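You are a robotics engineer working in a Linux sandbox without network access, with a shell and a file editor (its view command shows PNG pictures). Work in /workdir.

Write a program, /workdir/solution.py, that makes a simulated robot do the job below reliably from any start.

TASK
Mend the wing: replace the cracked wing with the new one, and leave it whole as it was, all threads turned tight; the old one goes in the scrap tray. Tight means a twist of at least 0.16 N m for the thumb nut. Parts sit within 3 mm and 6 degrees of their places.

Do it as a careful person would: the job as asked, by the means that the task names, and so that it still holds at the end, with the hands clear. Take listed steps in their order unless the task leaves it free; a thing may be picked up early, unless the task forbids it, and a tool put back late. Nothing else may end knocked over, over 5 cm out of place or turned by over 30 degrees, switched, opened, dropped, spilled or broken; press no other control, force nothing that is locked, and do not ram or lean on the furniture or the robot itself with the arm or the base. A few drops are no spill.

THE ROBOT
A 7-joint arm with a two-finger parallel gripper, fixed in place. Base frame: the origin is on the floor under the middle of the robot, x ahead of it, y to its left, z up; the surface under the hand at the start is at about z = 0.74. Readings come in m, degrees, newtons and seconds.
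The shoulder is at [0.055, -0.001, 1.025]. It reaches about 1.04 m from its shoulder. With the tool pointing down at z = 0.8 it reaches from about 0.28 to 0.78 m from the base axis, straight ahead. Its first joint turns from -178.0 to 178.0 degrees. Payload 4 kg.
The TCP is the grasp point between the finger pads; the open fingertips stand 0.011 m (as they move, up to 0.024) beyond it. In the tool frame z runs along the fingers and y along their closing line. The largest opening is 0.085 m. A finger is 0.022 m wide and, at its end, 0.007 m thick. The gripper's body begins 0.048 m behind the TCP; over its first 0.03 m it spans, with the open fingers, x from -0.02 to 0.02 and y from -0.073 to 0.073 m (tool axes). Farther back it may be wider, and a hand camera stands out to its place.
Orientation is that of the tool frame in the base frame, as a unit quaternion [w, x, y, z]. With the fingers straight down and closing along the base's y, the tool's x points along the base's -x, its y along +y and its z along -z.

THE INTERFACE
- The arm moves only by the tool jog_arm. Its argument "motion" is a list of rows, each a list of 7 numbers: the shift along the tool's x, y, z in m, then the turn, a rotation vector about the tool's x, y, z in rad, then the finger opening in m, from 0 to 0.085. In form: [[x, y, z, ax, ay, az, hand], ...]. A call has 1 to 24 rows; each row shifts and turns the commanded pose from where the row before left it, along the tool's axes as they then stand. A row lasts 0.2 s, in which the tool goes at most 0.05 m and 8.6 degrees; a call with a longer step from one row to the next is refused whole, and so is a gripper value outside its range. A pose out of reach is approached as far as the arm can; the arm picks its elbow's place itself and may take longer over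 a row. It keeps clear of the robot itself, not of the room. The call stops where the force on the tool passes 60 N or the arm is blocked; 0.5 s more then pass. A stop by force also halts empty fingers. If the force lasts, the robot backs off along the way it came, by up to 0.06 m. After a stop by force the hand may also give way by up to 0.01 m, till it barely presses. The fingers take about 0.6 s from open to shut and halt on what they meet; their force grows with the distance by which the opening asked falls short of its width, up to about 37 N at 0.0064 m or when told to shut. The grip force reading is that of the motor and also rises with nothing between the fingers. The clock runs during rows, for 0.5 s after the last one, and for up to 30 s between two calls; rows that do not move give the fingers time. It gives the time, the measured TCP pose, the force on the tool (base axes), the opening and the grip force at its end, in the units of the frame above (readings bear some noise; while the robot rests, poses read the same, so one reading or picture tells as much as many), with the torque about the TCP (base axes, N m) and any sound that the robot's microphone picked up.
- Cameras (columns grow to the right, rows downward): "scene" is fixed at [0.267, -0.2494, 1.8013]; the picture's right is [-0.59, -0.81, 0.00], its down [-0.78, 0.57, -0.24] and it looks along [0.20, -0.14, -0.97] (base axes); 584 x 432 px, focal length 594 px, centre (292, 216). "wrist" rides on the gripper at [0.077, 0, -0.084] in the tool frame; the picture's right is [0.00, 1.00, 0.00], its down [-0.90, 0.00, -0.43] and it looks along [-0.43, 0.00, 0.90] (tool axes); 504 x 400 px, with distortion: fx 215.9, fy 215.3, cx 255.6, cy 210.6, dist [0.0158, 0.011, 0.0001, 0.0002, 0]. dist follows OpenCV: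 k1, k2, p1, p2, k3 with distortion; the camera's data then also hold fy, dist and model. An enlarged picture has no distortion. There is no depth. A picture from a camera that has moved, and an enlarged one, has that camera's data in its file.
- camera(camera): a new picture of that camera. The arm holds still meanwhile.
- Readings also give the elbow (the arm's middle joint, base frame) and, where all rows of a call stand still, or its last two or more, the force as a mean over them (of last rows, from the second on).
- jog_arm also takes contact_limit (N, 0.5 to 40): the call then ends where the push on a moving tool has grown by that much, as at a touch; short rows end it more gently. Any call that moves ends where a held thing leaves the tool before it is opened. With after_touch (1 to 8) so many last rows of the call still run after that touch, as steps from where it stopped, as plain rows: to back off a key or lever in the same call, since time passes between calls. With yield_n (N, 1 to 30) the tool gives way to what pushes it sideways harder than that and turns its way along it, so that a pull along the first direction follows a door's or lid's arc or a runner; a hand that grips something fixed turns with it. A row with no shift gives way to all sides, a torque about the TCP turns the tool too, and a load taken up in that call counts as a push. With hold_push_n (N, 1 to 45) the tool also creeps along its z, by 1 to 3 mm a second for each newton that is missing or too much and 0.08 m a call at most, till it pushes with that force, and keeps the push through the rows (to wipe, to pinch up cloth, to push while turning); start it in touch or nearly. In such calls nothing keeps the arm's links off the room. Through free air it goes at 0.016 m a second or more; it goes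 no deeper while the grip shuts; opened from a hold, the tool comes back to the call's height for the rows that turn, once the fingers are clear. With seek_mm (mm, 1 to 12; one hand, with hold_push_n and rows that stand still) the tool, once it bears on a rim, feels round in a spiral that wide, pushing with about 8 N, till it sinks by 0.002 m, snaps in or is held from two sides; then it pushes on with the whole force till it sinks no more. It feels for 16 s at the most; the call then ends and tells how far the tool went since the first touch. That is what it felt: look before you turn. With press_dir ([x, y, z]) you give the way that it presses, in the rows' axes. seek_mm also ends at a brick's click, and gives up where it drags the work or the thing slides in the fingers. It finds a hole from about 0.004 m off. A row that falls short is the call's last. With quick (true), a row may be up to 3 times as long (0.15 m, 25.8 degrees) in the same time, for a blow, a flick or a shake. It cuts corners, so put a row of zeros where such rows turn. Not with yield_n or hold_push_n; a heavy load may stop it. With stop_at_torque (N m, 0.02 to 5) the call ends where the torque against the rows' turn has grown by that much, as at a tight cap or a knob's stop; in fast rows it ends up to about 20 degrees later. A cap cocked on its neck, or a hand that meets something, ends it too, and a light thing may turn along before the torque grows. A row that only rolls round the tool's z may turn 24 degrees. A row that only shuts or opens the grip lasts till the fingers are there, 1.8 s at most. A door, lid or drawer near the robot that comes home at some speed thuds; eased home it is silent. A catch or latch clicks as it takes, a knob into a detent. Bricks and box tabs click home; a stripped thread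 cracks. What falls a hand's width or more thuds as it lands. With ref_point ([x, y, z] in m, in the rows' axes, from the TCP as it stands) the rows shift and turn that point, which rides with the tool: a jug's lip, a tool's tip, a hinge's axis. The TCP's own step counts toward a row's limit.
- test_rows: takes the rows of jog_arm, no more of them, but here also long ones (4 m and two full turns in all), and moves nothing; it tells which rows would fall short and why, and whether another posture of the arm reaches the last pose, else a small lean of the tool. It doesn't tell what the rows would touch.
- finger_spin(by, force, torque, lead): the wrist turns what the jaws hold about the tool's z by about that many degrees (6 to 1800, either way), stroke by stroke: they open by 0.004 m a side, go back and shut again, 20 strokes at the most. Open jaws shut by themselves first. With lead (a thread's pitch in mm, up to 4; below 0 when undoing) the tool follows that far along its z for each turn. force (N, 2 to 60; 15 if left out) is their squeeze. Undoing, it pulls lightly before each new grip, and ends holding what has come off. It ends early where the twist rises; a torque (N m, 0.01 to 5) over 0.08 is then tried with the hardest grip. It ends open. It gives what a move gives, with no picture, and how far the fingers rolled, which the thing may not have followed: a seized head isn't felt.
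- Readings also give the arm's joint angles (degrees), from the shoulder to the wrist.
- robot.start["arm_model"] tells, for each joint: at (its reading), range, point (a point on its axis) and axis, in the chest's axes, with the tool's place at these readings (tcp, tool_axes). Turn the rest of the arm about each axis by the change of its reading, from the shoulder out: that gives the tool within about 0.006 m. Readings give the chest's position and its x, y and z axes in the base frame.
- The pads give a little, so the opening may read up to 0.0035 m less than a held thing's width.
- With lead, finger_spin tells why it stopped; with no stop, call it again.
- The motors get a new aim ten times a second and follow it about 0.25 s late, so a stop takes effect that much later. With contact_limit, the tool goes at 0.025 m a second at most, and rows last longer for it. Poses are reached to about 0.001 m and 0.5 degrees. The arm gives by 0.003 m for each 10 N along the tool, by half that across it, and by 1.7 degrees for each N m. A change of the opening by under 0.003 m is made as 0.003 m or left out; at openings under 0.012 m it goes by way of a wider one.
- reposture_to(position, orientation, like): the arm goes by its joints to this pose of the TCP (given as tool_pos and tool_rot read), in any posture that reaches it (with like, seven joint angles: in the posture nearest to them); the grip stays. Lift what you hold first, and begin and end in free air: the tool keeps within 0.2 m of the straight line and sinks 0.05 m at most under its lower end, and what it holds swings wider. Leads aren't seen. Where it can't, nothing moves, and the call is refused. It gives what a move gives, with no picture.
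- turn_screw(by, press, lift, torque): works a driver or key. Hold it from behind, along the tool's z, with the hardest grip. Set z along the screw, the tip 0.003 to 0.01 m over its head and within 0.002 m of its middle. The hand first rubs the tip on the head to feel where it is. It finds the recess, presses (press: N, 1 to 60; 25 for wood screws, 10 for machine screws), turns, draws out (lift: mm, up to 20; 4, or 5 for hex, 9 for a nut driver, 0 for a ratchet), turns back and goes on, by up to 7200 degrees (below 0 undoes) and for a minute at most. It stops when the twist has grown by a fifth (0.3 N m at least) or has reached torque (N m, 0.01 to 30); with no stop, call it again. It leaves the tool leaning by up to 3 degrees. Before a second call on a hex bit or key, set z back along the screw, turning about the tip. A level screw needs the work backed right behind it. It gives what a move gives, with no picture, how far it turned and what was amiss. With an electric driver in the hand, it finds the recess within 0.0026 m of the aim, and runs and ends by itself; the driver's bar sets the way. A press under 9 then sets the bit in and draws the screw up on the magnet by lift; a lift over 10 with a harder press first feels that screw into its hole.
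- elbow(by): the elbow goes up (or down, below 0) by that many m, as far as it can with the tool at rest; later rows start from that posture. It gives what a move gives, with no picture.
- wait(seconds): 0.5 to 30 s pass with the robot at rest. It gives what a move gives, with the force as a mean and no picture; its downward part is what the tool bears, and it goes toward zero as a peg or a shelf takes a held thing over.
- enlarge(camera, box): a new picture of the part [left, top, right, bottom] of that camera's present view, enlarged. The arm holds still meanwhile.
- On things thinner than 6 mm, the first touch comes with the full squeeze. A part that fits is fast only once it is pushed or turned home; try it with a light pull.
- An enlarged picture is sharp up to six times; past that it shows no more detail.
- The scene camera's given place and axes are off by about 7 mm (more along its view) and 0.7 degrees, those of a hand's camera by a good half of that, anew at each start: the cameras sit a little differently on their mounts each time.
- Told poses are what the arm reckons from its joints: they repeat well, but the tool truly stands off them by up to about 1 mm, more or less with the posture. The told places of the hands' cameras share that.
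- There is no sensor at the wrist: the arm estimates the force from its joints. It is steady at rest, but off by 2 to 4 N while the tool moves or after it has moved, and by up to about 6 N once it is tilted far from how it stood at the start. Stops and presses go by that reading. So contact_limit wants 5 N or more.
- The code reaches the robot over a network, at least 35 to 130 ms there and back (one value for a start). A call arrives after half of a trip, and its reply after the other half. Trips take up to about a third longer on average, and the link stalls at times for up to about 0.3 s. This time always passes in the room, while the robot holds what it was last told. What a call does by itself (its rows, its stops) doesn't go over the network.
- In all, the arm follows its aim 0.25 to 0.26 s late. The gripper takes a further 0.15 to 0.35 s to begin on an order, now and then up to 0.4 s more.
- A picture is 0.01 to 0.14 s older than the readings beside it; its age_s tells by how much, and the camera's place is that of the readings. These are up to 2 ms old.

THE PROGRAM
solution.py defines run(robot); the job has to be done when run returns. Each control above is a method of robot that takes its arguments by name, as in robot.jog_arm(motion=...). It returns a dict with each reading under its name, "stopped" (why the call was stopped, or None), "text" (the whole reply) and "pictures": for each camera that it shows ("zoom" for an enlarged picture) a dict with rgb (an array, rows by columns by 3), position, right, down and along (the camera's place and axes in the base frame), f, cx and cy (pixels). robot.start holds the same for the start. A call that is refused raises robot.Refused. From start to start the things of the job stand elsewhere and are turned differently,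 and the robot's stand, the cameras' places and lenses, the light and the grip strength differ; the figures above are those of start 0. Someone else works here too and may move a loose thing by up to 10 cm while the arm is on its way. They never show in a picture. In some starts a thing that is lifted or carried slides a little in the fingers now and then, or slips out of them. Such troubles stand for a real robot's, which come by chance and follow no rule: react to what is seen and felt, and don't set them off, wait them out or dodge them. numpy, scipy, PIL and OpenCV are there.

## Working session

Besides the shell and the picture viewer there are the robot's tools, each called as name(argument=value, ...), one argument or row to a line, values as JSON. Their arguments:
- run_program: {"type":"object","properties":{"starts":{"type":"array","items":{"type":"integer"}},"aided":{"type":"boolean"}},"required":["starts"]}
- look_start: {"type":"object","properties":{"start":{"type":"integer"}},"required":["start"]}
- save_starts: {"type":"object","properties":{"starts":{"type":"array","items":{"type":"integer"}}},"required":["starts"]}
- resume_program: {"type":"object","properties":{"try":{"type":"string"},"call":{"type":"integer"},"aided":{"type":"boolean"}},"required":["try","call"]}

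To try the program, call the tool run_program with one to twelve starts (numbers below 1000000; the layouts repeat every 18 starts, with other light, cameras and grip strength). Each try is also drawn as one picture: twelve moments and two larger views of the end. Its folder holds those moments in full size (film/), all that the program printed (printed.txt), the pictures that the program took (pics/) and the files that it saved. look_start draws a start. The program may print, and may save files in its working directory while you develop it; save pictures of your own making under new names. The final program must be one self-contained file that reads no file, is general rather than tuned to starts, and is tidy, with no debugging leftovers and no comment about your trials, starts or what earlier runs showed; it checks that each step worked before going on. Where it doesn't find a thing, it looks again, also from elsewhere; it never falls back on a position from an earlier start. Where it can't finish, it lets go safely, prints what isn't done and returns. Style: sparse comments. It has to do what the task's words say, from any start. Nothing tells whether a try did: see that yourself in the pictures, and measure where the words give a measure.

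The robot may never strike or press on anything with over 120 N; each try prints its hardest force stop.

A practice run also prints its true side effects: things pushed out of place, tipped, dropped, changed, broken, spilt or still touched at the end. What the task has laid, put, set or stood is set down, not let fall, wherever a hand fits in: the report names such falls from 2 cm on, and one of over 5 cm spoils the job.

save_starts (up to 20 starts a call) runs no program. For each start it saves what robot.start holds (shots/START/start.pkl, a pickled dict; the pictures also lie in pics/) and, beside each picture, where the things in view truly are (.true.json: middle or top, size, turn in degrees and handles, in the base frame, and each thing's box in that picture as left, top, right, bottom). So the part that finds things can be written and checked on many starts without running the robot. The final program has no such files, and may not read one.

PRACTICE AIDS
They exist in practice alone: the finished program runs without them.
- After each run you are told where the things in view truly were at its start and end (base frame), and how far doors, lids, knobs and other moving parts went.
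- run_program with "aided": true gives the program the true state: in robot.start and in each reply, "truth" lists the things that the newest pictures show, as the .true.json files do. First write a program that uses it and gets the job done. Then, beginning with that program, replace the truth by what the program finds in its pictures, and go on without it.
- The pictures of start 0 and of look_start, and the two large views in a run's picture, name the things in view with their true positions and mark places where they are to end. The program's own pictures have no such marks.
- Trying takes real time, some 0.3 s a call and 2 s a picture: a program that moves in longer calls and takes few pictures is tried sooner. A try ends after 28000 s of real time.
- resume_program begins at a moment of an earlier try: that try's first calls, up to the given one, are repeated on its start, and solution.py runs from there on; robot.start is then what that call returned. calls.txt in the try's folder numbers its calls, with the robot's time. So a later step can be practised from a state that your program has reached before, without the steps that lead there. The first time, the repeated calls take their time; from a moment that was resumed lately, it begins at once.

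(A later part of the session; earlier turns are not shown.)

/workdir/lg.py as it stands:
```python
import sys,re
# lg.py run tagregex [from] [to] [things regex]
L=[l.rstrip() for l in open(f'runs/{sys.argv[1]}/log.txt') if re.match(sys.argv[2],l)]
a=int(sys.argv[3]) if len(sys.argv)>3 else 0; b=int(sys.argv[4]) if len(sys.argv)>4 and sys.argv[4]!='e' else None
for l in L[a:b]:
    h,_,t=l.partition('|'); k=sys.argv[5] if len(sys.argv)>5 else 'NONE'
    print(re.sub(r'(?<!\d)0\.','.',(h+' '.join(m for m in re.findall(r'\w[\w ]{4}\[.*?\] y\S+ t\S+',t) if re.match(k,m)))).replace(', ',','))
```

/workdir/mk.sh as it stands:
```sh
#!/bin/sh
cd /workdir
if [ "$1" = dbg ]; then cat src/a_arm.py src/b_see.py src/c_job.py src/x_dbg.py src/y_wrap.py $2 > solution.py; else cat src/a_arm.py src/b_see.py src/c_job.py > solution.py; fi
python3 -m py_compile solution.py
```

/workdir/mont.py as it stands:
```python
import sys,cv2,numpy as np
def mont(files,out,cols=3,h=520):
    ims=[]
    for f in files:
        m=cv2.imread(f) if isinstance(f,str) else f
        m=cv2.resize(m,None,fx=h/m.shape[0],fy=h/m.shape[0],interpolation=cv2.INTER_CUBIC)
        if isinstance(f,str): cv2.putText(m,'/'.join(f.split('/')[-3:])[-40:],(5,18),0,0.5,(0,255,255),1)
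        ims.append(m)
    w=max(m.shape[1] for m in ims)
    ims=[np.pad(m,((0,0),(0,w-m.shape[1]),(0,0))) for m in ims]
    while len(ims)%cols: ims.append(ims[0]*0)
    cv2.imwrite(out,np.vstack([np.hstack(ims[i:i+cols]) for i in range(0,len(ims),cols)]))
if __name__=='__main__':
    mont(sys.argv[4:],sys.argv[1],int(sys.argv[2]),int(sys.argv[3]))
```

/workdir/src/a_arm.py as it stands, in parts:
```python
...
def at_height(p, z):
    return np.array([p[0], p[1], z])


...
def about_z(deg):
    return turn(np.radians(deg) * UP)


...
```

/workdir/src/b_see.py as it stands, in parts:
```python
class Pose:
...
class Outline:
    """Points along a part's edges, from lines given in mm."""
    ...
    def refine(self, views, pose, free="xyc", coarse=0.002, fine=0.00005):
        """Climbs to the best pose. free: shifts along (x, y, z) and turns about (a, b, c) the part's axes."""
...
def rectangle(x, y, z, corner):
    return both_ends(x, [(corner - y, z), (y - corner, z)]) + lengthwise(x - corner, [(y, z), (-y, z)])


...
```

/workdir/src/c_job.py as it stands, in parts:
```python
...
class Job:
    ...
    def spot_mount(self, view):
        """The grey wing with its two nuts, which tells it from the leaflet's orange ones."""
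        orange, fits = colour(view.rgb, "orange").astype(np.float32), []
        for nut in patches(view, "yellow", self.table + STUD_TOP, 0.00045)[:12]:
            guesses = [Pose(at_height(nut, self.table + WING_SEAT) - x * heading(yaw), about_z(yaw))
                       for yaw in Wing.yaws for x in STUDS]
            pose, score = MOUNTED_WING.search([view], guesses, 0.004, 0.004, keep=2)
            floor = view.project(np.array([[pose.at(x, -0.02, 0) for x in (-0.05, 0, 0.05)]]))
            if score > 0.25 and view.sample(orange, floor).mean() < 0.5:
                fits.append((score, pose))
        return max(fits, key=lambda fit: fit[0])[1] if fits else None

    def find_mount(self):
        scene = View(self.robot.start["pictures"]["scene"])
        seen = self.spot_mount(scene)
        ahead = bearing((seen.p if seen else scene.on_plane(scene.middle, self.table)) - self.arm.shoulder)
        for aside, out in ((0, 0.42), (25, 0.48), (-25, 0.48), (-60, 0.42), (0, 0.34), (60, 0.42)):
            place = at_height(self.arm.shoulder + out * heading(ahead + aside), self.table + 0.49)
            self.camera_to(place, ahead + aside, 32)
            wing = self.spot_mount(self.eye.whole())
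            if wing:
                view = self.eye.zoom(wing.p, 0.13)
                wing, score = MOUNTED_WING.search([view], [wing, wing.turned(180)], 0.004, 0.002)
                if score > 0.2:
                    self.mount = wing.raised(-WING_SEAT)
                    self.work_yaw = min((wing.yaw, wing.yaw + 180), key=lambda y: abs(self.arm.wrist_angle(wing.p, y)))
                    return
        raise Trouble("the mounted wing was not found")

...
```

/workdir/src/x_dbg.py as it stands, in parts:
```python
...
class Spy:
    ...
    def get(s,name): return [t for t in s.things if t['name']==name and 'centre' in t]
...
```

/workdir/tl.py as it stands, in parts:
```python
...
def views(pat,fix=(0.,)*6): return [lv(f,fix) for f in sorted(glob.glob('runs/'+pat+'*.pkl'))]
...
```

run_program(
  starts=[0,4,5,7,8,9,10,11,13,15,16,17],
  aided=true,
)

```text
start 0: the program ran to its end; ended at 65 s after 36 calls; force stops 0; side effects: none; picture: runs/016_start0/film.png
truly, at the start (base frame, m): new wing middle [0.668, -0.238, 0.759], turned 111.0 degrees; wing clamp middle [0.513, -0.371, 0.82], turned -135.0 degrees; thumb nut middle [0.535, -0.349, 0.823], turned -135.0 degrees; thumb nut middle [0.49, -0.394, 0.823], turned -135.0 degrees; cracked wing middle [0.513, -0.372, 0.829], turned -135.0 degrees; scrap top [0.229, -0.52, 0.744], turned -152.0 degrees; scrap tray middle [0.229, -0.52, 0.758], turned -152.0 degrees; polish tub middle [0.145, -0.76, 0.759], turned -131.0 degrees
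truly, at the end (base frame, m): new wing middle [0.668, -0.238, 0.759], turned 111.0 degrees; wing clamp middle [0.513, -0.371, 0.82], turned -135.0 degrees; thumb nut middle [0.535, -0.349, 0.823], turned -135.0 degrees; thumb nut middle [0.49, -0.394, 0.823], turned -135.0 degrees; cracked wing middle [0.513, -0.372, 0.829], turned -135.0 degrees; scrap top [0.229, -0.52, 0.744], turned -152.0 degrees
P([0.5126, -0.3717, 0.7405] y-135.2 t0.0) [ 0.0044  0.0037 -0.0037 -0.0067  0.0095  0.0017]
P([0.6682, -0.2384, 0.7405] y110.9 t0.0)
P([0.2295, -0.5223, 0.7366] y27.7 t0.0)
[ 0.    -0.192  0.   ]

start 4: the program ran to its end; ended at 64 s after 36 calls; force stops 0; side effects: none; picture: runs/016_start4/film.png
truly, at the start (base frame, m): new wing middle [0.512, -0.494, 0.759], turned 96.0 degrees; wing clamp middle [0.3, -0.575, 0.82], turned -180.0 degrees; thumb nut middle [0.332, -0.575, 0.823], turned -180.0 degrees; thumb nut middle [0.268, -0.575, 0.823], turned -180.0 degrees; cracked wing middle [0.3, -0.576, 0.829], turned -180.0 degrees; scrap top [0.003, -0.487, 0.744], turned 179.0 degrees
truly, at the end (base frame, m): new wing middle [0.512, -0.494, 0.759], turned 96.0 degrees; wing clamp middle [0.3, -0.575, 0.82], turned -180.0 degrees; thumb nut middle [0.332, -0.575, 0.823], turned -180.0 degrees; thumb nut middle [0.268, -0.575, 0.823], turned -180.0 degrees; cracked wing middle [0.3, -0.576, 0.829], turned -180.0 degrees; scrap top [0.003, -0.487, 0.744], turned 179.0 degrees
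P([0.3001, -0.5751, 0.7403] y179.9 t0.0) [ 0.0019  0.0013 -0.0001  0.0073 -0.0022  0.0011]
P([0.5123, -0.494, 0.7403] y96.1 t0.0)
P([0.0021, -0.4884, 0.7359] y-1.1 t0.0)
[ 0.    -0.196  0.   ]

start 5: the program ran to its end; ended at 62 s after 36 calls; force stops 0; side effects: none; picture: runs/016_start5/film.png
truly, at the start (base frame, m): new wing middle [0.642, -0.185, 0.759], turned -129.0 degrees; wing clamp middle [0.442, -0.442, 0.82], turned -135.0 degrees; thumb nut middle [0.464, -0.419, 0.823], turned -135.0 degrees; thumb nut middle [0.419, -0.465, 0.823], turned -135.0 degrees; cracked wing middle [0.443, -0.443, 0.829], turned -135.0 degrees; scrap top [0.218, -0.654, 0.744], turned -151.0 degrees
truly, at the end (base frame, m): new wing middle [0.642, -0.185, 0.759], turned -129.0 degrees; wing clamp middle [0.442, -0.442, 0.82], turned -135.0 degrees; thumb nut middle [0.464, -0.419, 0.823], turned -135.0 degrees; thumb nut middle [0.419, -0.465, 0.823], turned -135.0 degrees; cracked wing middle [0.443, -0.443, 0.829], turned -135.0 degrees; scrap top [0.218, -0.654, 0.744], turned -151.0 degrees
P([0.4413, -0.4415, 0.7405] y-135.0 t0.0) [ 0.0015  0.0021  0.0044 -0.0025 -0.0009 -0.0041]
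P([0.6411, -0.1831, 0.7405] y-129.0 t0.0)
P([0.2189, -0.6543, 0.7366] y29.6 t0.0)
[ 0.    -0.188  0.   ]

start 7: the program ran to its end; ended at 63 s after 36 calls; force stops 0; side effects: none; picture: runs/016_start7/film.png
truly, at the start (base frame, m): new wing middle [0.726, -0.231, 0.759], turned -44.0 degrees; wing clamp middle [0.548, -0.407, 0.82], turned -135.0 degrees; thumb nut middle [0.571, -0.384, 0.823], turned -135.0 degrees; thumb nut middle [0.525, -0.429, 0.823], turned -135.0 degrees; cracked wing middle [0.549, -0.407, 0.829], turned -135.0 degrees; scrap top [0.262, -0.538, 0.744], turned -109.0 degrees
truly, at the end (base frame, m): new wing middle [0.726, -0.231, 0.759], turned -44.0 degrees; wing clamp middle [0.548, -0.407, 0.82], turned -135.0 degrees; thumb nut middle [0.571, -0.384, 0.823], turned -135.0 degrees; thumb nut middle [0.525, -0.429, 0.823], turned -135.0 degrees; cracked wing middle [0.549, -0.407, 0.829], turned -135.0 degrees; scrap top [0.262, -0.538, 0.744], turned -109.0 degrees
P([0.5478, -0.4067, 0.74] y-134.9 t0.0) [ 0.0008 -0.0021 -0.0002  0.0013 -0.0024 -0.002 ]
P([0.7249, -0.2315, 0.74] y-44.2 t0.0)
P([0.2631, -0.5397, 0.7353] y71.4 t0.0)
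[ 0.    -0.196  0.   ]

start 8: the program ran to its end; ended at 63 s after 36 calls; force stops 0; side effects: none; picture: runs/016_start8/film.png
truly, at the start (base frame, m): new wing middle [0.504, -0.165, 0.759], turned -180.0 degrees; wing clamp middle [0.548, -0.407, 0.82], turned -135.0 degrees; thumb nut middle [0.571, -0.384, 0.823], turned -135.0 degrees; thumb nut middle [0.525, -0.429, 0.823], turned -135.0 degrees; cracked wing middle [0.549, -0.407, 0.829], turned -135.0 degrees; scrap top [0.278, -0.58, 0.744], turned -134.0 degrees; wing leaflet middle [0.609, -0.619, 0.873], turned -126.0 degrees
truly, at the end (base frame, m): new wing middle [0.504, -0.165, 0.759], turned -180.0 degrees; wing clamp middle [0.548, -0.407, 0.82], turned -135.0 degrees; thumb nut middle [0.571, -0.384, 0.823], turned -135.0 degrees; thumb nut middle [0.525, -0.429, 0.823], turned -135.0 degrees; cracked wing middle [0.549, -0.407, 0.829], turned -135.0 degrees; scrap top [0.278, -0.58, 0.744], turned -134.0 degrees
P([0.5478, -0.4067, 0.7409] y-135.1 t0.0) [-0.0004 -0.0001  0.0102  0.0069 -0.002   0.0015]
P([0.5049, -0.1646, 0.7409] y-179.7 t0.0)
P([0.2786, -0.5813, 0.7369] y45.9 t0.0)
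[ 0.088 -0.212  0.   ]

start 9: the program ran to its end; ended at 65 s after 36 calls; force stops 0; side effects: none; picture: runs/016_start9/film.png
truly, at the start (base frame, m): new wing middle [0.613, -0.053, 0.759], turned 94.0 degrees; wing clamp middle [0.548, -0.336, 0.82], turned -135.0 degrees; thumb nut middle [0.571, -0.313, 0.823], turned -135.0 degrees; thumb nut middle [0.525, -0.359, 0.823], turned -135.0 degrees; cracked wing middle [0.549, -0.337, 0.829], turned -135.0 degrees; scrap top [0.323, -0.484, 0.744], turned -120.0 degrees; wing leaflet middle [0.684, -0.484, 0.873], turned -130.0 degrees; scrap tray middle [0.323, -0.484, 0.758], turned -120.0 degrees
truly, at the end (base frame, m): new wing middle [0.613, -0.053, 0.759], turned 94.0 degrees; wing clamp middle [0.548, -0.336, 0.82], turned -135.0 degrees; thumb nut middle [0.571, -0.313, 0.823], turned -135.0 degrees; thumb nut middle [0.525, -0.359, 0.823], turned -135.0 degrees; cracked wing middle [0.549, -0.337, 0.829], turned -135.0 degrees; scrap top [0.323, -0.484, 0.744], turned -120.0 degrees
P([0.548, -0.3358, 0.7395] y-134.9 t0.0) [ 0.0024 -0.0034  0.0007  0.0013  0.0039 -0.0051]
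P([0.6136, -0.0521, 0.7395] y93.7 t0.0)
P([0.3233, -0.4855, 0.7347] y60.2 t0.0)
[-0.  -0.2  0. ]

start 10: the program ran to its end; ended at 63 s after 36 calls; force stops 0; side effects: none; picture: runs/016_start10/film.png
truly, at the start (base frame, m): new wing middle [0.67, -0.184, 0.759], turned 65.0 degrees; wing clamp middle [0.513, -0.371, 0.82], turned -135.0 degrees; thumb nut middle [0.535, -0.349, 0.823], turned -135.0 degrees; thumb nut middle [0.49, -0.394, 0.823], turned -135.0 degrees; cracked wing middle [0.513, -0.372, 0.829], turned -135.0 degrees; scrap top [0.301, -0.584, 0.744], turned -122.0 degrees; scrap tray middle [0.301, -0.584, 0.758], turned -122.0 degrees; polish tub middle [0.145, -0.76, 0.759], turned -131.0 degrees
truly, at the end (base frame, m): new wing middle [0.67, -0.184, 0.759], turned 65.0 degrees; wing clamp middle [0.513, -0.371, 0.82], turned -135.0 degrees; thumb nut middle [0.535, -0.349, 0.823], turned -135.0 degrees; thumb nut middle [0.49, -0.394, 0.823], turned -135.0 degrees; cracked wing middle [0.513, -0.372, 0.829], turned -135.0 degrees; scrap top [0.301, -0.584, 0.744], turned -122.0 degrees
P([0.5126, -0.3713, 0.7401] y-135.0 t0.0) [ 0.0006  0.0005  0.0025  0.0041 -0.0012  0.0005]
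P([0.6719, -0.1841, 0.7401] y65.0 t0.0)
P([0.3023, -0.5852, 0.7359] y57.6 t0.0)
[-0.    -0.192  0.   ]

start 11: the program ran to its end; ended at 67 s after 37 calls; force stops 0; side effects: none; picture: runs/016_start11/film.png
truly, at the start (base frame, m): new wing middle [0.47, 0.357, 0.759], turned -42.0 degrees; wing clamp middle [0.675, 0.15, 0.82], turned -90.0 degrees; thumb nut middle [0.675, 0.182, 0.823], turned -90.0 degrees; thumb nut middle [0.675, 0.118, 0.823], turned -90.0 degrees; cracked wing middle [0.676, 0.15, 0.829], turned -90.0 degrees; scrap top [0.647, -0.125, 0.744], turned -103.0 degrees
truly, at the end (base frame, m): new wing middle [0.47, 0.357, 0.759], turned -42.0 degrees; wing clamp middle [0.675, 0.15, 0.82], turned -90.0 degrees; thumb nut middle [0.675, 0.182, 0.823], turned -90.0 degrees; thumb nut middle [0.675, 0.118, 0.823], turned -90.0 degrees; cracked wing middle [0.676, 0.15, 0.829], turned -90.0 degrees; scrap top [0.647, -0.125, 0.744], turned -103.0 degrees
P([0.6759, 0.1504, 0.74] y-90.0 t0.0) [-0.0031 -0.0017  0.0026 -0.0024 -0.0133  0.0059]
P([0.4697, 0.3578, 0.74] y-42.3 t0.0)
P([0.6493, -0.126, 0.7351] y77.1 t0.0)
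[ 0.016 -0.192  0.   ]

start 13: the program ran to its end; ended at 66 s after 36 calls; force stops 0; side effects: none; picture: runs/016_start13/film.png
truly, at the start (base frame, m): new wing middle [0.481, -0.219, 0.759], turned -78.0 degrees; wing clamp middle [0.513, -0.513, 0.82], turned -135.0 degrees; thumb nut middle [0.535, -0.49, 0.823], turned -135.0 degrees; thumb nut middle [0.49, -0.535, 0.823], turned -135.0 degrees; cracked wing middle [0.513, -0.513, 0.829], turned -135.0 degrees; scrap top [0.22, -0.635, 0.744], turned -124.0 degrees
truly, at the end (base frame, m): new wing middle [0.481, -0.219, 0.759], turned -78.0 degrees; wing clamp middle [0.513, -0.513, 0.82], turned -135.0 degrees; thumb nut middle [0.535, -0.49, 0.823], turned -135.0 degrees; thumb nut middle [0.49, -0.535, 0.823], turned -135.0 degrees; cracked wing middle [0.513, -0.513, 0.829], turned -135.0 degrees; scrap top [0.22, -0.635, 0.744], turned -124.0 degrees
P([0.513, -0.5126, 0.7402] y-134.9 t0.0) [-0.0035 -0.0023  0.0009  0.0009  0.0002 -0.0042]
P([0.4815, -0.2176, 0.7402] y-77.7 t0.0)
P([0.2207, -0.6341, 0.7361] y55.8 t0.0)
[ 0.02  -0.232  0.   ]

start 15: the program ran to its end; ended at 66 s after 36 calls; force stops 0; side effects: none; picture: runs/016_start15/film.png
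truly, at the start (base frame, m): new wing middle [0.63, -0.148, 0.759], turned 171.0 degrees; wing clamp middle [0.477, -0.407, 0.82], turned -135.0 degrees; thumb nut middle [0.5, -0.384, 0.823], turned -135.0 degrees; thumb nut middle [0.455, -0.429, 0.823], turned -135.0 degrees; cracked wing middle [0.478, -0.407, 0.829], turned -135.0 degrees; scrap top [0.248, -0.592, 0.744], turned -153.0 degrees
truly, at the end (base frame, m): new wing middle [0.63, -0.148, 0.759], turned 171.0 degrees; wing clamp middle [0.477, -0.407, 0.82], turned -135.0 degrees; thumb nut middle [0.5, -0.384, 0.823], turned -135.0 degrees; thumb nut middle [0.455, -0.429, 0.823], turned -135.0 degrees; cracked wing middle [0.478, -0.407, 0.829], turned -135.0 degrees; scrap top [0.248, -0.592, 0.744], turned -153.0 degrees
P([0.4775, -0.4065, 0.7404] y-135.1 t0.0) [ 0.0032  0.001  -0.0025  0.0021  0.0004 -0.0045]
P([0.631, -0.1473, 0.7404] y170.7 t0.0)
P([0.2492, -0.5932, 0.736] y26.8 t0.0)
[-0.016 -0.2    0.   ]

start 16: the program ran to its end; ended at 64 s after 36 calls; force stops 0; side effects: none; picture: runs/016_start16/film.png
truly, at the start (base frame, m): new wing middle [0.528, -0.169, 0.759], turned 21.0 degrees; wing clamp middle [0.619, -0.407, 0.82], turned -135.0 degrees; thumb nut middle [0.641, -0.384, 0.823], turned -135.0 degrees; thumb nut middle [0.596, -0.429, 0.823], turned -135.0 degrees; cracked wing middle [0.619, -0.407, 0.829], turned -135.0 degrees; scrap top [0.34, -0.533, 0.744], turned -133.0 degrees; scrap tray middle [0.34, -0.533, 0.758], turned -133.0 degrees
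truly, at the end (base frame, m): new wing middle [0.528, -0.169, 0.759], turned 21.0 degrees; wing clamp middle [0.619, -0.407, 0.82], turned -135.0 degrees; thumb nut middle [0.641, -0.384, 0.823], turned -135.0 degrees; thumb nut middle [0.596, -0.429, 0.823], turned -135.0 degrees; cracked wing middle [0.619, -0.407, 0.829], turned -135.0 degrees; scrap top [0.34, -0.533, 0.744], turned -133.0 degrees
P([0.6187, -0.4067, 0.7405] y-135.2 t0.0) [ 0.0016  0.0016  0.0066 -0.0025  0.0031 -0.0002]
P([0.5289, -0.1696, 0.7405] y20.9 t0.0)
P([0.34, -0.5334, 0.7405] y47.3 t0.0)
[ 0.028 -0.164  0.   ]

start 17: the program ran to its end; ended at 68 s after 37 calls; force stops 0; side effects: none; picture: runs/016_start17/film.png
truly, at the start (base frame, m): new wing middle [0.26, 0.485, 0.759], turned 34.0 degrees; wing clamp middle [0.548, 0.407, 0.82], turned -45.0 degrees; thumb nut middle [0.525, 0.429, 0.823], turned -45.0 degrees; thumb nut middle [0.571, 0.384, 0.823], turned -45.0 degrees; cracked wing middle [0.549, 0.407, 0.829], turned -45.0 degrees; scrap top [0.653, 0.11, 0.744], turned -19.0 degrees; scrap tray middle [0.653, 0.11, 0.758], turned -19.0 degrees
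truly, at the end (base frame, m): new wing middle [0.26, 0.485, 0.759], turned 34.0 degrees; wing clamp middle [0.548, 0.407, 0.82], turned -45.0 degrees; thumb nut middle [0.525, 0.429, 0.823], turned -45.0 degrees; thumb nut middle [0.571, 0.384, 0.823], turned -45.0 degrees; cracked wing middle [0.549, 0.407, 0.829], turned -45.0 degrees; scrap top [0.653, 0.11, 0.744], turned -19.0 degrees
P([0.5481, 0.4068, 0.7397] y-45.0 t0.0) [ 0.0042 -0.002  -0.0029  0.006  -0.0032  0.0042]
P([0.2595, 0.4845, 0.7397] y34.0 t0.0)
P([0.6528, 0.1113, 0.7364] y161.7 t0.0)
[-0.004 -0.2    0.   ]
```

```bash
cd /workdir && python3 - <<'E'
from tl import *
import re
for dims in ([(137,74.5,36)],[(134.5,72,36)],[(137.5,75,36),(134.5,72,36)],[(136,73.5,36)],[(137.5,75,35),(134.5,72,35)]):
  o=Outline((8,sum([rectangle(*d,10) for d in dims],[])),rough=0.0); out=[]
  for r in (0,4,5,7,8,9,16,17):
    fix=np.array(eval(re.findall(r'calibrate.*fix (\[.*?\])',open(f'runs/016_start{r}/log.txt').read())[-1]))
    vs=views(f'016_start{r}/*locate_z',fix)[2:]; t=[t for v in vs for t in v.P['truth'] if t['name'].startswith('scrap')][0]
    g=Pose(at_height(t.get('centre') or t['top'],.74),about_z(t['yaw'])); p,s=o.refine(vs,g,'xyzc',.0025); out.append([*(p.p-g.p)*1000,s])
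  print(dims,np.mean(out,0),np.std(out,0))
E
grep -h search runs/016_start*/log.txt | awk '{print $2, $(NF-1)}' | sed 's/t.*),//; s/)//' | sort | awk '{a[$1]=a[$1]" "substr($2,1,4)} END{for(k in a) print k":"a[k]}'
```

```text
[(137, 74.5, 36)] [ 0.5112 -1.069  -3.5352  0.8059] [1.0774 1.3624 1.7853 0.0115]
[(134.5, 72, 36)] [-0.8137  0.4405  2.4414  0.7615] [0.5799 1.302  1.6627 0.0221]
[(137.5, 75, 36), (134.5, 72, 36)] [-0.113  -0.6261 -0.166   0.77  ] [0.72   0.788  0.8765 0.0107]
[(136, 73.5, 36)] [-1.1837 -0.0014 -0.1562  0.8019] [0.8058 0.9175 1.3287 0.0101]
[(137.5, 75, 35), (134.5, 72, 35)] [-0.1265 -0.6091  0.8594  0.77  ] [0.7258 0.7978 0.8629 0.0107]
96: 0.77 0.77 0.77 0.77 0.78 0.78 0.78 0.79 0.79 0.79 0.79 0.79
271: 0.10 0.11 0.11 0.11 0.11 0.11 0.12 0.12 0.12 0.13 0.13 0.13 0.13 0.13 0.14 0.14 0.14 0.14 0.14 0.14 0.14 0.14 0.14 0.14 0.15 0.15 0.15 0.15 0.15 0.15 0.16 0.16 0.16 0.16 0.16 0.16 0.16 0.16 0.17 0.17 0.17 0.17 0.17 0.17 0.17 0.18 0.18 0.18 0.18 0.18 0.18 0.18 0.18 0.19 0.19 0.19 0.19 0.19 0.19 0.19 0.19 0.19 0.19 0.19 0.19 0.19 0.20 0.20 0.20 0.20 0.20 0.20 0.20 0.20 0.20 0.20 0.20 0.21 0.21 0.21 0.21 0.21 0.21 0.21 0.22 0.22 0.22 0.23 0.23 0.23 0.23 0.24 0.25 0.25 0.42 0.42 0.51 0.51 0.53 0.57 0.57 0.58 0.58 0.60 0.60 0.61 0.61 0.61 0.61 0.61 0.61 0.61 0.61 0.61 0.62 0.63 0.63 0.63 0.63 0.64 0.64 0.64 0.64 0.65 0.65 0.65 0.65 0.65 0.65 0.65 0.66 0.66 0.66 0.67 0.68 0.69 0.70 0.71 0.71 0.72 0.72 0.72 0.72 0.73 0.73 0.73 0.73 0.73 0.73 0.73 0.74 0.75 0.76 0.76 0.76
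```

```bash
cd /workdir && sed -i 's/^TRAY = .*/TRAY = Outline((12, rectangle(137.5, 75, 36, 10) + rectangle(134.5, 72, 36, 10)))/' src/b_see.py && sed -i 's/score > 0.25/score > 0.35/' src/c_job.py && python3 - <<'E'
s=open('/workdir/src/c_job.py').read()
s=s.replace("""                if score > 0.2:
                    self.mount =""","""                if score > 0.3:
                    self.mount =""")
open('/workdir/src/c_job.py','w').write(s)
E
./mk.sh dbg; df -h /workdir | tail -1; du -sh runs
```

```text
/dev/vda        252G  2.0G   80G   3% /
577M	runs
```

run_program(
  starts=[16,7,6,11,8,4],
  aided=true,
)

```text
start 16: the program ran to its end; ended at 1082 s after 546 calls; force stops 0; side effects: none; picture: runs/017_start16/film.png
truly, at the start (base frame, m): new wing middle [0.528, -0.169, 0.759], turned 21.0 degrees; wing clamp middle [0.619, -0.407, 0.82], turned -135.0 degrees; thumb nut middle [0.641, -0.384, 0.823], turned -135.0 degrees; thumb nut middle [0.596, -0.429, 0.823], turned -135.0 degrees; cracked wing middle [0.619, -0.407, 0.829], turned -135.0 degrees; scrap top [0.34, -0.533, 0.744], turned -133.0 degrees; scrap tray middle [0.34, -0.533, 0.758], turned -133.0 degrees
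truly, at the end (base frame, m): new wing middle [0.619, -0.406, 0.829], turned -135.0 degrees; wing clamp middle [0.619, -0.406, 0.82], turned -135.0 degrees; thumb nut middle [0.641, -0.384, 0.823], turned 97.0 degrees; thumb nut middle [0.596, -0.429, 0.823], turned 88.0 degrees; cracked wing middle [0.34, -0.534, 0.763], turned -133.0 degrees; scrap top [0.34, -0.533, 0.744], turned -133.0 degrees
The first nut bears 0.26 N m.
The second nut bears 0.24 N m.
The wing is replaced and both nuts are tight.

start 7: the program ran to its end; ended at 1029 s after 542 calls; force stops 0; side effects: none; picture: runs/017_start7/film.png
truly, at the start (base frame, m): new wing middle [0.726, -0.231, 0.759], turned -44.0 degrees; wing clamp middle [0.548, -0.407, 0.82], turned -135.0 degrees; thumb nut middle [0.571, -0.384, 0.823], turned -135.0 degrees; thumb nut middle [0.525, -0.429, 0.823], turned -135.0 degrees; cracked wing middle [0.549, -0.407, 0.829], turned -135.0 degrees; scrap top [0.262, -0.538, 0.744], turned -109.0 degrees
truly, at the end (base frame, m): new wing middle [0.548, -0.408, 0.829], turned -135.0 degrees; wing clamp middle [0.549, -0.407, 0.82], turned -135.0 degrees; thumb nut middle [0.571, -0.384, 0.823], turned -90.0 degrees; thumb nut middle [0.525, -0.429, 0.823], turned -72.0 degrees; cracked wing middle [0.26, -0.55, 0.763], turned -109.0 degrees; scrap top [0.262, -0.538, 0.744], turned -109.0 degrees
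The first nut bears 0.27 N m.
The second nut bears 0.31 N m.
The wing is replaced and both nuts are tight.

start 6: the program ran to its end; ended at 987 s after 528 calls; force stops 0; side effects: none; picture: runs/017_start6/film.png
truly, at the start (base frame, m): new wing middle [0.648, -0.194, 0.759], turned -46.0 degrees; wing clamp middle [0.548, -0.407, 0.82], turned -135.0 degrees; thumb nut middle [0.571, -0.384, 0.823], turned -135.0 degrees; thumb nut middle [0.525, -0.429, 0.823], turned -135.0 degrees; cracked wing middle [0.549, -0.407, 0.829], turned -135.0 degrees; scrap top [0.318, -0.569, 0.744], turned -151.0 degrees; scrap tray middle [0.318, -0.569, 0.758], turned -151.0 degrees
truly, at the end (base frame, m): new wing middle [0.549, -0.408, 0.829], turned -135.0 degrees; wing clamp middle [0.549, -0.406, 0.82], turned -135.0 degrees; thumb nut middle [0.217, -0.403, 0.747], turned -89.0 degrees; thumb nut middle [0.525, -0.429, 0.823], turned 143.0 degrees; cracked wing middle [0.317, -0.57, 0.763], turned -151.0 degrees; scrap top [0.318, -0.569, 0.744], turned -151.0 degrees; wing leaflet middle [0.721, -0.54, 0.873], turned -126.0 degrees; scrap tray middle [0.318, -0.569, 0.758], turned -151.0 degrees
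Trying again: the new wing slipped out of the fingers.
Stopped: the first nut does not come tight. Not done: fit and tighten the nuts.

start 11: the program ran to its end; ended at 1309 s after 695 calls; force stops 0; side effects: none; picture: runs/017_start11/film.png
truly, at the start (base frame, m): new wing middle [0.47, 0.357, 0.759], turned -42.0 degrees; wing clamp middle [0.675, 0.15, 0.82], turned -90.0 degrees; thumb nut middle [0.675, 0.182, 0.823], turned -90.0 degrees; thumb nut middle [0.675, 0.118, 0.823], turned -90.0 degrees; cracked wing middle [0.676, 0.15, 0.829], turned -90.0 degrees; scrap top [0.647, -0.125, 0.744], turned -103.0 degrees
truly, at the end (base frame, m): new wing middle [0.676, 0.15, 0.829], turned -90.0 degrees; wing clamp middle [0.675, 0.151, 0.82], turned -90.0 degrees; thumb nut middle [0.675, 0.182, 0.823], turned -159.0 degrees; thumb nut middle [0.675, 0.118, 0.823], turned 128.0 degrees; cracked wing middle [0.649, -0.126, 0.763], turned -103.0 degrees; scrap top [0.647, -0.125, 0.744], turned -103.0 degrees; wing leaflet middle [0.897, 0.261, 0.873], turned -82.0 degrees; scrap tray middle [0.647, -0.125, 0.758], turned -103.0 degrees
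The first nut bears 0.29 N m.
Stopped: the second nut does not come tight. Not done: fit and tighten the nuts.

start 8: the program ran to its end; ended at 1145 s after 614 calls; force stops 0; side effects: none; picture: runs/017_start8/film.png
truly, at the start (base frame, m): new wing middle [0.504, -0.165, 0.759], turned -180.0 degrees; wing clamp middle [0.548, -0.407, 0.82], turned -135.0 degrees; thumb nut middle [0.571, -0.384, 0.823], turned -135.0 degrees; thumb nut middle [0.525, -0.429, 0.823], turned -135.0 degrees; cracked wing middle [0.549, -0.407, 0.829], turned -135.0 degrees; scrap top [0.278, -0.58, 0.744], turned -134.0 degrees; wing leaflet middle [0.609, -0.619, 0.873], turned -126.0 degrees
truly, at the end (base frame, m): new wing middle [0.549, -0.406, 0.829], turned -136.0 degrees; wing clamp middle [0.548, -0.406, 0.82], turned -135.0 degrees; thumb nut middle [0.571, -0.384, 0.823], turned 128.0 degrees; thumb nut middle [0.525, -0.429, 0.823], turned 81.0 degrees; cracked wing middle [0.279, -0.581, 0.763], turned -134.0 degrees; scrap top [0.278, -0.58, 0.744], turned -134.0 degrees
The first nut bears 0.27 N m.
Trying again: the second nut is not where it was.
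The second nut bears 0.26 N m.
The wing is replaced and both nuts are tight.

start 4: the program ran to its end; ended at 697 s after 372 calls; force stops 0; side effects: none; picture: runs/017_start4/film.png
truly, at the start (base frame, m): new wing middle [0.512, -0.494, 0.759], turned 96.0 degrees; wing clamp middle [0.3, -0.575, 0.82], turned -180.0 degrees; thumb nut middle [0.332, -0.575, 0.823], turned -180.0 degrees; thumb nut middle [0.268, -0.575, 0.823], turned -180.0 degrees; cracked wing middle [0.3, -0.576, 0.829], turned -180.0 degrees; scrap top [0.003, -0.487, 0.744], turned 179.0 degrees
truly, at the end (base frame, m): wing riser middle [0.3, -0.575, 0.806], turned -180.0 degrees; new wing middle [0.512, -0.494, 0.759], turned 96.0 degrees; wing clamp middle [-0.051, -0.312, 0.748], turned -180.0 degrees; thumb nut middle [0.615, -0.327, 0.747], turned -17.0 degrees; thumb nut middle [0.283, -0.379, 0.747], turned 116.0 degrees; cracked wing middle [0.002, -0.488, 0.763], turned 179.0 degrees; scrap top [0.003, -0.487, 0.744], turned 179.0 degrees
Trying again: the cracked wing slipped out of the fingers.
Trying again: the new wing was not gripped.
Trying again: the new wing was not gripped.
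Trying again: the new wing was not gripped.
Trying again: the new wing was not gripped.
Trying again: the new wing was not gripped.
Trying again: the new wing was not gripped.
Stopped: the new wing keeps going astray. Not done: fit the new wing, fit the clamp, fit and tighten the nuts.
```

```bash
cd /workdir; for r in 16 7 6 11 8; do echo "== $r"; grep -h '^<  twist' runs/017_start$r/log.txt | python3 -c "
import sys,re
print(' '.join('%s[%s]'%(l.split()[2][:5],','.join(re.findall(r'thumb\[[^]]*0.82\d*\] y(\S+)\.0',l))) for l in sys.stdin))"; done; echo; grep -B7 -m1 '^!' runs/017_start4/log.txt | cut -d'|' -f1; grep -B3 -m1 'not gripped' runs/017_start4/log.txt | cut -d'|' -f1;  grep -B6 -m1 '^!' runs/017_start6/log.txt | cut -c1-250;  grep -h '^<  free_spot' runs/017_start*/log.txt | cut -d'|' -f1
```

```text
== 16
0.290[89] 0.100[89] 0.040[89] 0.260[88] 0.020[88] 0.240[88] 0.020[100,88] 0.220[100,88] 0.210[100,88] 0.160[99,88] 0.230[99,88] 0.100[98,88] 0.100[98,88] 0.210[97,88] 0.240[97,88]
== 7
-0.03[78] 0.010[66] -0.02[55] 0.230[-68] 0.270[-72] 0.150[-72] -0.02[-54,-72] -0.03[-66,-72] 0.000[-78,-72] -0.02[149,-72] -0.03[137,-72] -0.04[125,-72] -0.02[-8,-72] -0.03[-20,-72] -0.03[-32,-72] 0.290[-90,-72] 0.120[-90,-72] 0.310[-90,-72]
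== 6
0.090[169] 0.200[160] 0.160[152] 0.210[149] 0.100[149] 0.080[148] 0.320[148] 0.150[147] 0.130[147] 0.160[147] 0.180[147] 0.080[147] 0.250[146] 0.120[146] 0.080[146] 0.220[145] -0.04[145] 0.040[145] 0.230[144] -0.01[144] 0.090[144] 0.360[143] 0.130[143] -0.13[143]
== 11
0.060[154] -0.03[142] 0.010[130] -0.01[2] 0.110[-10] 0.050[-22] 0.020[-149] -0.03[-160] 0.080[-172] 0.140[132] 0.060[132] 0.070[132] 0.220[131] 0.170[130] -0.06[130] 0.390[130] 0.050[130] -0.12[130] 0.160[129] 0.080[129] -0.02[129] 0.290[128] 0.280[128] 0.050[128] 0.030[-117,128] -0.01[-128,128] 0.020[-136,128] 0.000[-153,128] 0.150[-153,128] 0.070[-154,128] 0.040[-154,128] 0.120[-154,128] 0.140[-155,128] 0.010[-155,128] 0.120[-155,128] 0.140[-156,128] 0.010[-156,128] 0.120[-156,128] 0.180[-156,128] 0.150[-157,128] 0.100[-157,128] 0.240[-157,128] 0.010[-158,128] -0.04[-158,128] 0.030[-158,128] 0.100[-159,128] 0.090[-159,128] 0.130[-159,128]
== 8
0.270[84] 0.070[84] -0.10[84] 0.230[83] 0.070[83] -0.02[83] 0.280[82] 0.130[82] -0.04[82] 0.270[81] 0.190[81] 0.010[81] -0.12[132,81] 0.170[131,81] 0.110[131,81] -0.01[131,81] 0.160[130,81] 0.160[130,81] 0.000[130,81] 0.150[129,81] 0.270[129,81] 0.010[129,81] 0.190[128,81] 0.260[128,81]

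pick 464.5 [0.3001, -0.6142, 0.8701] y-0.1 l0.3 F [-1.1, -2.2, 1.2] Mz -0.08 w 0.0156 0.0   
>  at_hand (cracked wing,..,0.0060,xyc)
   PIC p038_at_hand_z
<  at_hand (P([0.3, -0.5751, 0.8103] y180.0 t0.0),0.3078)  
pick 466.7 [0.2998, -0.6138, 0.8498] y-0.1 l0.3 F [0.8, -2.8, 1.4] Mz 0.08 w 0.0156 0.0   
pick 468.3 [0.2998, -0.6138, 0.85] y-0.1 l0.3 F [0.9, -2.7, 1.4] Mz 0.09 w 0.0024 34.1   
pick 470.7 [0.3, -0.614, 0.8722] y-0.1 l0.3 F [0.2, -2.1, 2.5] Mz -0.27 w 0.0 32.1 stopped in row 8: the held thing left the tool; the commanded pose is now the measured one  
!  pick Lost('the cracked wing slipped out of the fingers') 
pick 568.6 [0.4206, -0.3754, 1.0111] y-86.5 l19.1 F [-0.1, -0.9, 1.0] Mz -0.09 w 0.0159 0.0  {'out of reach, approached as far as the arm can': 'row 1 (row 1: joint 1 at its end (1 is at the shoulder); short by 0.009 m and 1.0 degrees)'} 
pick 569.4 [0.4204, -0.3755, 1.011] y-86.5 l19.1 F [-0.2, -0.7, 1.1] Mz -0.1 w 0.0159 0.1  {'out of reach, approached as far as the arm can': 'row 1 (row 1: joint 1 at its end (1 is at the shoulder); short by 0.01 m and 1.0 degrees)'} 
pick 570.6 [0.4204, -0.3755, 1.011] y-86.5 l19.1 F [-0.3, -0.9, 1.1] Mz -0.09 w 0.0 32.0   
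!  pick Lost('the new wing was not gripped') 
pick 568.1 [0.6761, -0.1678, 0.7806] y133.3 l0.1 F [-0.4, 0.2, 3.6] Mz -0.15 w 0.016 0.1   | new w[0.648, -0.194, 0.759] y-46.0 t0 wing [0.609, 0.044, 0.748] y-135.0 t0 thumb[0.217, -0.403, 0.747] y-89.0 t0 thumb[0.407, -0.265, 0.747] y150.0 t0 crack
pick 569.6 [0.676, -0.1679, 0.7807] y133.7 l0.1 F [-0.6, 0.3, 3.1] Mz -0.06 w 0.0025 24.6   | new w[0.648, -0.194, 0.759] y-46.0 t0 wing [0.609, 0.044, 0.748] y-135.0 t0 thumb[0.217, -0.403, 0.747] y-89.0 t0 thumb[0.407, -0.265, 0.747] y150.0 t0 crac
pick 570.8 [0.6757, -0.1677, 0.7866] y133.7 l0.2 F [-0.6, -1.0, 0.0] Mz 0.0 w 0.0025 23.8   | new w[0.648, -0.194, 0.765] y-46.0 t0 wing [0.609, 0.044, 0.748] y-135.0 t0 thumb[0.217, -0.403, 0.747] y-89.0 t0 thumb[0.407, -0.265, 0.747] y150.0 t0 crac
<  pick None P([0.0003, -0.0397, 0.0403] y-179.9 t179.9) world P([0.6469, -0.1948, 0.7462] y-46.4 t0.1) | new w[0.648, -0.194, 0.765] y-46.0 t0 wing [0.609, 0.044, 0.748] y-135.0 t0 thumb[0.217, -0.403, 0.747] y-89.0 t0 thumb[0.407, -0.265, 0.747] y1
>  over_studs (P([0.5475, -0.4065, 0.8104] y-135.2 t0.0),45.0740)
over_studs 572.2 [0.6759, -0.1682, 0.8912] y133.7 l0.2 F [0.3, -0.8, 2.6] Mz -0.12 w 0.0 23.9 stopped in row 3: the held thing left the tool; the commanded pose is now the measured one  | new w[0.68, -0.166, 0.759] y-59.0 t0 wing [0.609, 0.044, 0.748
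!  over_studs Lost('the new wing slipped out of the fingers') | new w[0.68, -0.166, 0.759] y-59.0 t0 wing [0.609, 0.044, 0.748] y-135.0 t0 thumb[0.217, -0.403, 0.747] y-89.0 t0 thumb[0.407, -0.265, 0.747] y150.0 t0 crack[0.317, -0.57, 0.763] y-151.0 
<  free_spot P([0.4798, 0.1502, 0.7403] y-90.0 t0.0)  
<  free_spot P([0.456, -0.0778, 0.7403] y-90.0 t0.0)  
<  free_spot P([0.4081, -0.2058, 0.7403] y-90.0 t0.0)  
<  free_spot P([0.4631, -0.3192, 0.7398] y-135.0 t0.0)  
<  free_spot P([0.7174, -0.0361, 0.7398] y-135.0 t0.0)  
<  free_spot P([0.5479, -0.2682, 0.7398] y-135.0 t0.0)  
<  free_spot P([0.2844, -0.379, 0.7403] y179.9 t0.0)  
<  free_spot P([0.6165, -0.3276, 0.7403] y179.9 t0.0)  
<  free_spot P([-0.0515, -0.3105, 0.7403] y179.9 t0.0)  
<  free_spot P([0.4065, -0.2647, 0.7404] y-135.2 t0.0)  
<  free_spot P([0.2166, -0.4027, 0.7404] y-135.2 t0.0)  
<  free_spot P([0.6083, 0.043, 0.7404] y-135.2 t0.0)  
<  free_spot P([0.4095, -0.2679, 0.7403] y-135.1 t0.0)  
<  free_spot P([0.5428, -0.1126, 0.7403] y-135.1 t0.0)  
<  free_spot P([0.6476, -0.0138, 0.7403] y-135.1 t0.0)  
<  free_spot P([0.3782, -0.3105, 0.7404] y-135.0 t0.0)  
<  free_spot P([0.1943, -0.3982, 0.7404] y-135.0 t0.0)  
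<  free_spot P([0.579, -0.0079, 0.7404] y-135.0 t0.0)  
```

```bash
cd /workdir && python3 lg.py 017_start6 twist 0 26; python3 lg.py 017_start6 spin 0 22
```

```text
twist 805.6 [.5247,-.4287,.8443] y75.2 l.1 F [-.5,.1,.7] Mz .02 w .0316 .1   
twist 807.0 [.5251,-.4288,.8444] y75.2 l.0 F [.9,-.5,1.1] Mz .05 w .0232 29.5   
twist 808.1 [.5252,-.4288,.8444] y63.1 l.0 F [.3,-1.6,2.0] Mz .17 w .0232 29.9   
twist 809.5 [.5252,-.4289,.8444] y63.1 l.0 F [.7,-1.8,1.5] Mz .08 w .0311 .1   
twist 810.6 [.5252,-.4288,.8443] y64.8 l.1 F [.6,-.9,.7] Mz -.02 w .0311 .1   
twist 812.0 [.5252,-.4288,.8443] y64.8 l.0 F [.0,-1.2,1.4] Mz -.06 w .0232 30.1   
twist 813.1 [.5254,-.429,.8445] y53.1 l.1 F [1.5,-2.2,2.1] Mz .22 w .0232 29.8   
twist 814.5 [.5251,-.4289,.8445] y53.1 l.1 F [.2,-1.5,1.0] Mz .02 w .0316 .1   
twist 815.7 [.525,-.4288,.8441] y55.0 l.3 F [.5,-2.2,1.0] Mz .11 w .0316 .0   
twist 817.2 [.5253,-.429,.8443] y55.0 l.4 F [1.0,-2.8,1.9] Mz .06 w .0232 29.7   
twist 818.4 [.5256,-.4288,.8443] y43.5 l.2 F [2.9,-3.1,.3] Mz .27 w .0235 29.7   
twist 819.7 [.5247,-.4284,.8444] y43.1 l.2 F [.7,-.5,.1] Mz .11 w .0316 .2   
twist 829.2 [.5249,-.4289,.844] y74.8 l.1 F [-.2,-.1,2.7] Mz .24 w .0308 .1   
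twist 830.5 [.5253,-.4288,.8442] y74.8 l.3 F [1.2,-.4,3.3] Mz .23 w .0232 30.0   
twist 831.7 [.5254,-.4286,.844] y63.2 l.1 F [2.4,-.2,1.6] Mz .22 w .0241 30.0   
twist 833.0 [.5252,-.4288,.844] y63.1 l.1 F [1.3,-.5,1.6] Mz .01 w .0308 .2   
twist 834.2 [.5249,-.4294,.8441] y65.0 l.1 F [.1,-.1,2.6] Mz .07 w .0308 .0   
twist 835.5 [.525,-.4294,.8441] y65.1 l.1 F [-.5,.2,3.6] Mz .08 w .0235 29.8   
twist 836.7 [.5251,-.4291,.844] y53.3 l.0 F [2.1,-.1,3.4] Mz .18 w .0241 29.8   
twist 838.1 [.5251,-.429,.844] y52.8 l.0 F [.8,.0,3.3] Mz .08 w .0308 .1   
twist 839.2 [.5245,-.4295,.8448] y55.2 l.0 F [.6,.7,2.6] Mz .04 w .0308 .1   
twist 840.6 [.525,-.4297,.845] y55.1 l.2 F [2.5,-2.6,2.7] Mz .05 w .0241 29.9   
twist 841.8 [.5261,-.428,.8447] y43.4 l.1 F [4.4,-1.9,3.0] Mz .08 w .0232 30.2   
twist 843.5 [.5261,-.428,.8447] y43.4 l.3 F [-.5,.6,3.0] Mz .0 w .0311 .0   
twist 857.3 [.5251,-.4292,.843] y75.2 l.2 F [1.8,-2.3,1.6] Mz .07 w .0232 29.4   
twist 858.4 [.5253,-.4291,.8429] y63.6 l.3 F [2.3,.1,1.1] Mz .26 w .0235 29.9   
spin 48.6 [.5257,-.4295,.8448] y14.8 l.2 F [1.0,-.8,.5] Mz .01 w .0308 .0   
spin 49.8 [.5248,-.4286,.8446] y15.1 l.4 F [.6,-2.2,1.6] Mz .17 w .0308 .1   
spin 53.1 [.5249,-.4292,.8445] y14.7 l.4 F [.3,-.1,.6] Mz .03 w .0308 .1   
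spin 54.3 [.5245,-.4289,.8448] y15.5 l.2 F [.1,-.8,1.8] Mz .04 w .0308 .1   
spin 57.6 [.5249,-.4289,.8449] y15.1 l.3 F [.5,-1.2,1.8] Mz -.06 w .0308 .1   
spin 60.8 [.525,-.4292,.8456] y15.1 l.3 F [1.6,-1.6,.9] Mz -.17 w .0308 .0   
spin 64.6 [.5249,-.4291,.8463] y15.3 l.4 F [-.7,-.7,.4] Mz -.11 w .0308 .1   
spin 65.8 [.5249,-.4286,.845] y15.4 l.2 F [-.1,-1.2,1.0] Mz -.07 w .0308 .1   
spin 69.2 [.5251,-.4287,.8458] y15.4 l.3 F [-.6,.0,.9] Mz -.03 w .0308 .0   
spin 72.3 [.5246,-.4294,.8457] y14.9 l.4 F [-.2,-.7,.3] Mz -.1 w .0308 .1   
spin 75.7 [.5249,-.429,.8455] y14.9 l.5 F [.9,-1.6,1.9] Mz .0 w .0308 .1   
spin 76.8 [.5248,-.4292,.8454] y15.2 l.2 F [.0,-.2,1.7] Mz .13 w .0308 .1   
spin 80.1 [.5249,-.4295,.8461] y15.3 l.4 F [-.5,-1.0,2.2] Mz .08 w .0308 .1   
spin 83.5 [.5251,-.4301,.847] y14.9 l.4 F [1.3,-.4,1.1] Mz .1 w .0308 .0   
spin 84.7 [.5247,-.4287,.8441] y15.3 l.1 F [1.1,.0,.9] Mz .14 w .0308 .0   
spin 85.9 [.5244,-.4286,.8461] y15.3 l.1 F [.8,-.4,.5] Mz .02 w .0308 .0   
spin 89.5 [.5248,-.4291,.8461] y15.2 l.3 F [-.4,-2.0,1.4] Mz .02 w .0308 .0   
spin 93.0 [.5242,-.429,.8472] y14.9 l.2 F [.2,-1.4,1.9] Mz -.05 w .0308 .0   
spin 94.1 [.525,-.4286,.845] y15.3 l.1 F [.5,-1.2,2.7] Mz -.01 w .0308 .1   
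spin 97.2 [.525,-.4285,.8454] y14.9 l.1 F [-.7,-.9,.0] Mz -.06 w .0308 .0   
spin 100.5 [.5252,-.4283,.846] y15.3 l.1 F [-.5,-2.0,2.9] Mz -.06 w .0308 .1   
spin 101.6 [.5247,-.4288,.8459] y15.4 l.1 F [-.4,-.9,3.1] Mz .01 w .0308 .0   
```

```bash
cd /workdir && python3 - <<'E'
from tl import *
for r,k in ((4,2),(11,6),(8,8)):
    print(r)
    for v in views(f'017_start{r}/p')[:60:k]: print(v.name[12:],np.round(v.P['reading']['joint angles']).astype(int),v.P['reading']['elbow'][2])
E
grep -c 'out of reach' runs/017*/log.txt; grep -m1 -A12 '^!' runs/017_start4/log.txt | sed 's/|.*crack/|crack/' | cut -c1-200;  grep -h '^<  locate' runs/017_start4/log.txt | sed 's/|.*crack/|crack/' | head -3
```

```text
4
001_find_mount_w [-47 -11  17 111   6  47  -6] 1.4381
003_calibrate_z [ -52   54   30   52  -24   79 -104] 1.268
005_calibrate_z [ -54   54   38   45  -30   88 -135] 1.2678
007_calibrate_z [-85  48 -27  52  10  85 100] 1.3098
009_calibrate_z [-76  38 -13  82   9  61  62] 1.3548
011_survey_w [-31   0   8 102  28  60 -62] 1.4459
013_at_hand_z [-71  51  -2  64   2  65  39] 1.2902
015_at_hand_z [-71  51  -1  64   1  65  40] 1.2891
017_at_hand_z [-70  51   0  64   0  65  40] 1.2919
019_at_hand_z [-73  50  -7  63   6  68  67] 1.2969
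021_survey_w [-34   0   5 102  29  60 -62] 1.4461
023_at_hand_z [-67  55  -5  56   4  69  33] 1.2679
025_at_hand_z [-67  54  -4  56   3  69  33] 1.269
027_at_hand_z [-66  54  -3  56   3  69  33] 1.27
029_at_hand_z [-68  54  -9  55   8  72  60] 1.2748
031_survey_w [-20  -1  18 102  29  60 -62] 1.4459
033_park_w [-106   16    5  121   -3   43  113] 1.4289
035_locate_w [-113   24   -2   86   -8   73  114] 1.4091
037_locate_z [-120    8    2  108   -8   68  124] 1.441
039_locate_w [-80  35  -8  72  -3  71  74] 1.3693
041_locate_z [-79  19 -10  98  -5  60  72] 1.4229
043_locate_z [-112   23   -2   86   -7   73  113] 1.4109
045_at_hand_z [ -59   58   28   46  -24   80 -100] 1.2421
047_locate_w [-120   26  -14   89   -2   68  108] 1.405
049_locate_z [-129   10  -12  110   -6   63  120] 1.4389
051_locate_z [-121   24  -15   86   -2   72  108] 1.4101
053_survey_w [-146  -23  -78  101  -10   55  -24] 1.4101
055_locate_z [-175  -36  -89   91  -38   69   30] 1.3591
057_at_hand_z [-175  -48  -88   88  -48   74   -2] 1.3009
059_locate_z [-140  -18  -82   85  -16   76   54] 1.423
11
p001_find_mount_w [ 28 -11  12 112   4  47  -4] 1.4381
p007_calibrate_z [ -4  53 -31  43  15  92 109] 1.2799
p013_at_hand_z [ 8 54 -8 59  7 67 46] 1.2759
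p019_at_hand_z [  6  53 -12  58  10  70  74] 1.2808
p025_at_hand_z [13 56 -9 54  8 71 40] 1.2621
p031_survey_w [  1  -5 -28 106  16  51 -37] 1.4441
p037_locate_z [-63  33 -52  84  18  78 101] 1.3803
p043_locate_w [-40  47 -43  54  22  89  98] 1.3162
p049_locate_z [  0  54 -69  63  44  84  35] 1.2771
p055_check_seated_z [-36  41 -73  91  34  73  51] 1.3471
8
001_find_mount_w [-16 -11  20 111   8  48  -8] 1.438
009_calibrate_z [-53  42 -16  76  11  64  81] 1.3409
017_at_hand_z [-43  54  -1  57   1  69  57] 1.2729
025_at_hand_z [-41  55  -9  55   8  70  48] 1.2649
033_park_w [-22  42 -36  84  26  62  25] 1.3419
041_locate_z [-80  49   1  44  -7  92 125] 1.3021
049_locate_z [-56  43 -45  67  22  77  62] 1.3369
057_locate_z [-35  28 -39 101  15  51  35] 1.398
runs/017_start11/log.txt:0
runs/017_start16/log.txt:0
runs/017_start4/log.txt:40
runs/017_start6/log.txt:0
runs/017_start7/log.txt:0
runs/017_start8/log.txt:0
!  pick Lost('the cracked wing slipped out of the fingers') |crack[0.3, -0.576, 0.829] y-180.0 t0
>  let_go ()
let_go 471.7 [0.2997, -0.614, 0.8903] y-0.1 l0.3 F [-0.7, -0.7, 0.6] Mz -0.09 w 0.0 32.2   |crack[0.3, -0.576, 0.829] y-180.0 t0
<  let_go None  |crack[0.3, -0.576, 0.829] y-180.0 t0
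>  locate (cracked wing)
locate 473.5 [0.2372, -0.5247, 0.9738] y-0.1 l7.9 F [-0.7, -0.7, 1.1] Mz -0.06 w 0.0 32.4   |crack[0.3, -0.576, 0.829] y-180.0 t0
   PIC p039_locate_w
   PIC p040_locate_z
locate 475.4 [0.2368, -0.3934, 0.9744] y-0.1 l7.9 F [1.2, -0.7, 0.5] Mz 0.07 w 0.0 32.4   |crack[0.3, -0.576, 0.829] y-180.0 t0
   PIC p041_locate_z
   search 271 (P([0.3207, -0.5996, 0.7394] y178.0 t0.0),0.2370) 2.6s
   search 271 (P([0.299, -0.5752, 0.8113] y-179.7 t0.0),0.5913) 20.9s
<  locate None P([0.299, -0.5752, 0.8113] y-179.7 t0.0) |crack[0.3, -0.576, 0.829] y-180.0 t0
<  locate None P([0.0025, -0.4871, 0.7403] y-1.1 t0.0) |crack[0.3, -0.576, 0.829] y-180.0 t0
<  locate None P([0.299, -0.5752, 0.8113] y-179.7 t0.0) |crack[0.3, -0.576, 0.829] y-180.0 t0
<  locate None P([0.0027, -0.487, 0.7403] y-1.1 t0.0) |crack[0.3, -0.576, 0.829] y-180.0 t0
```

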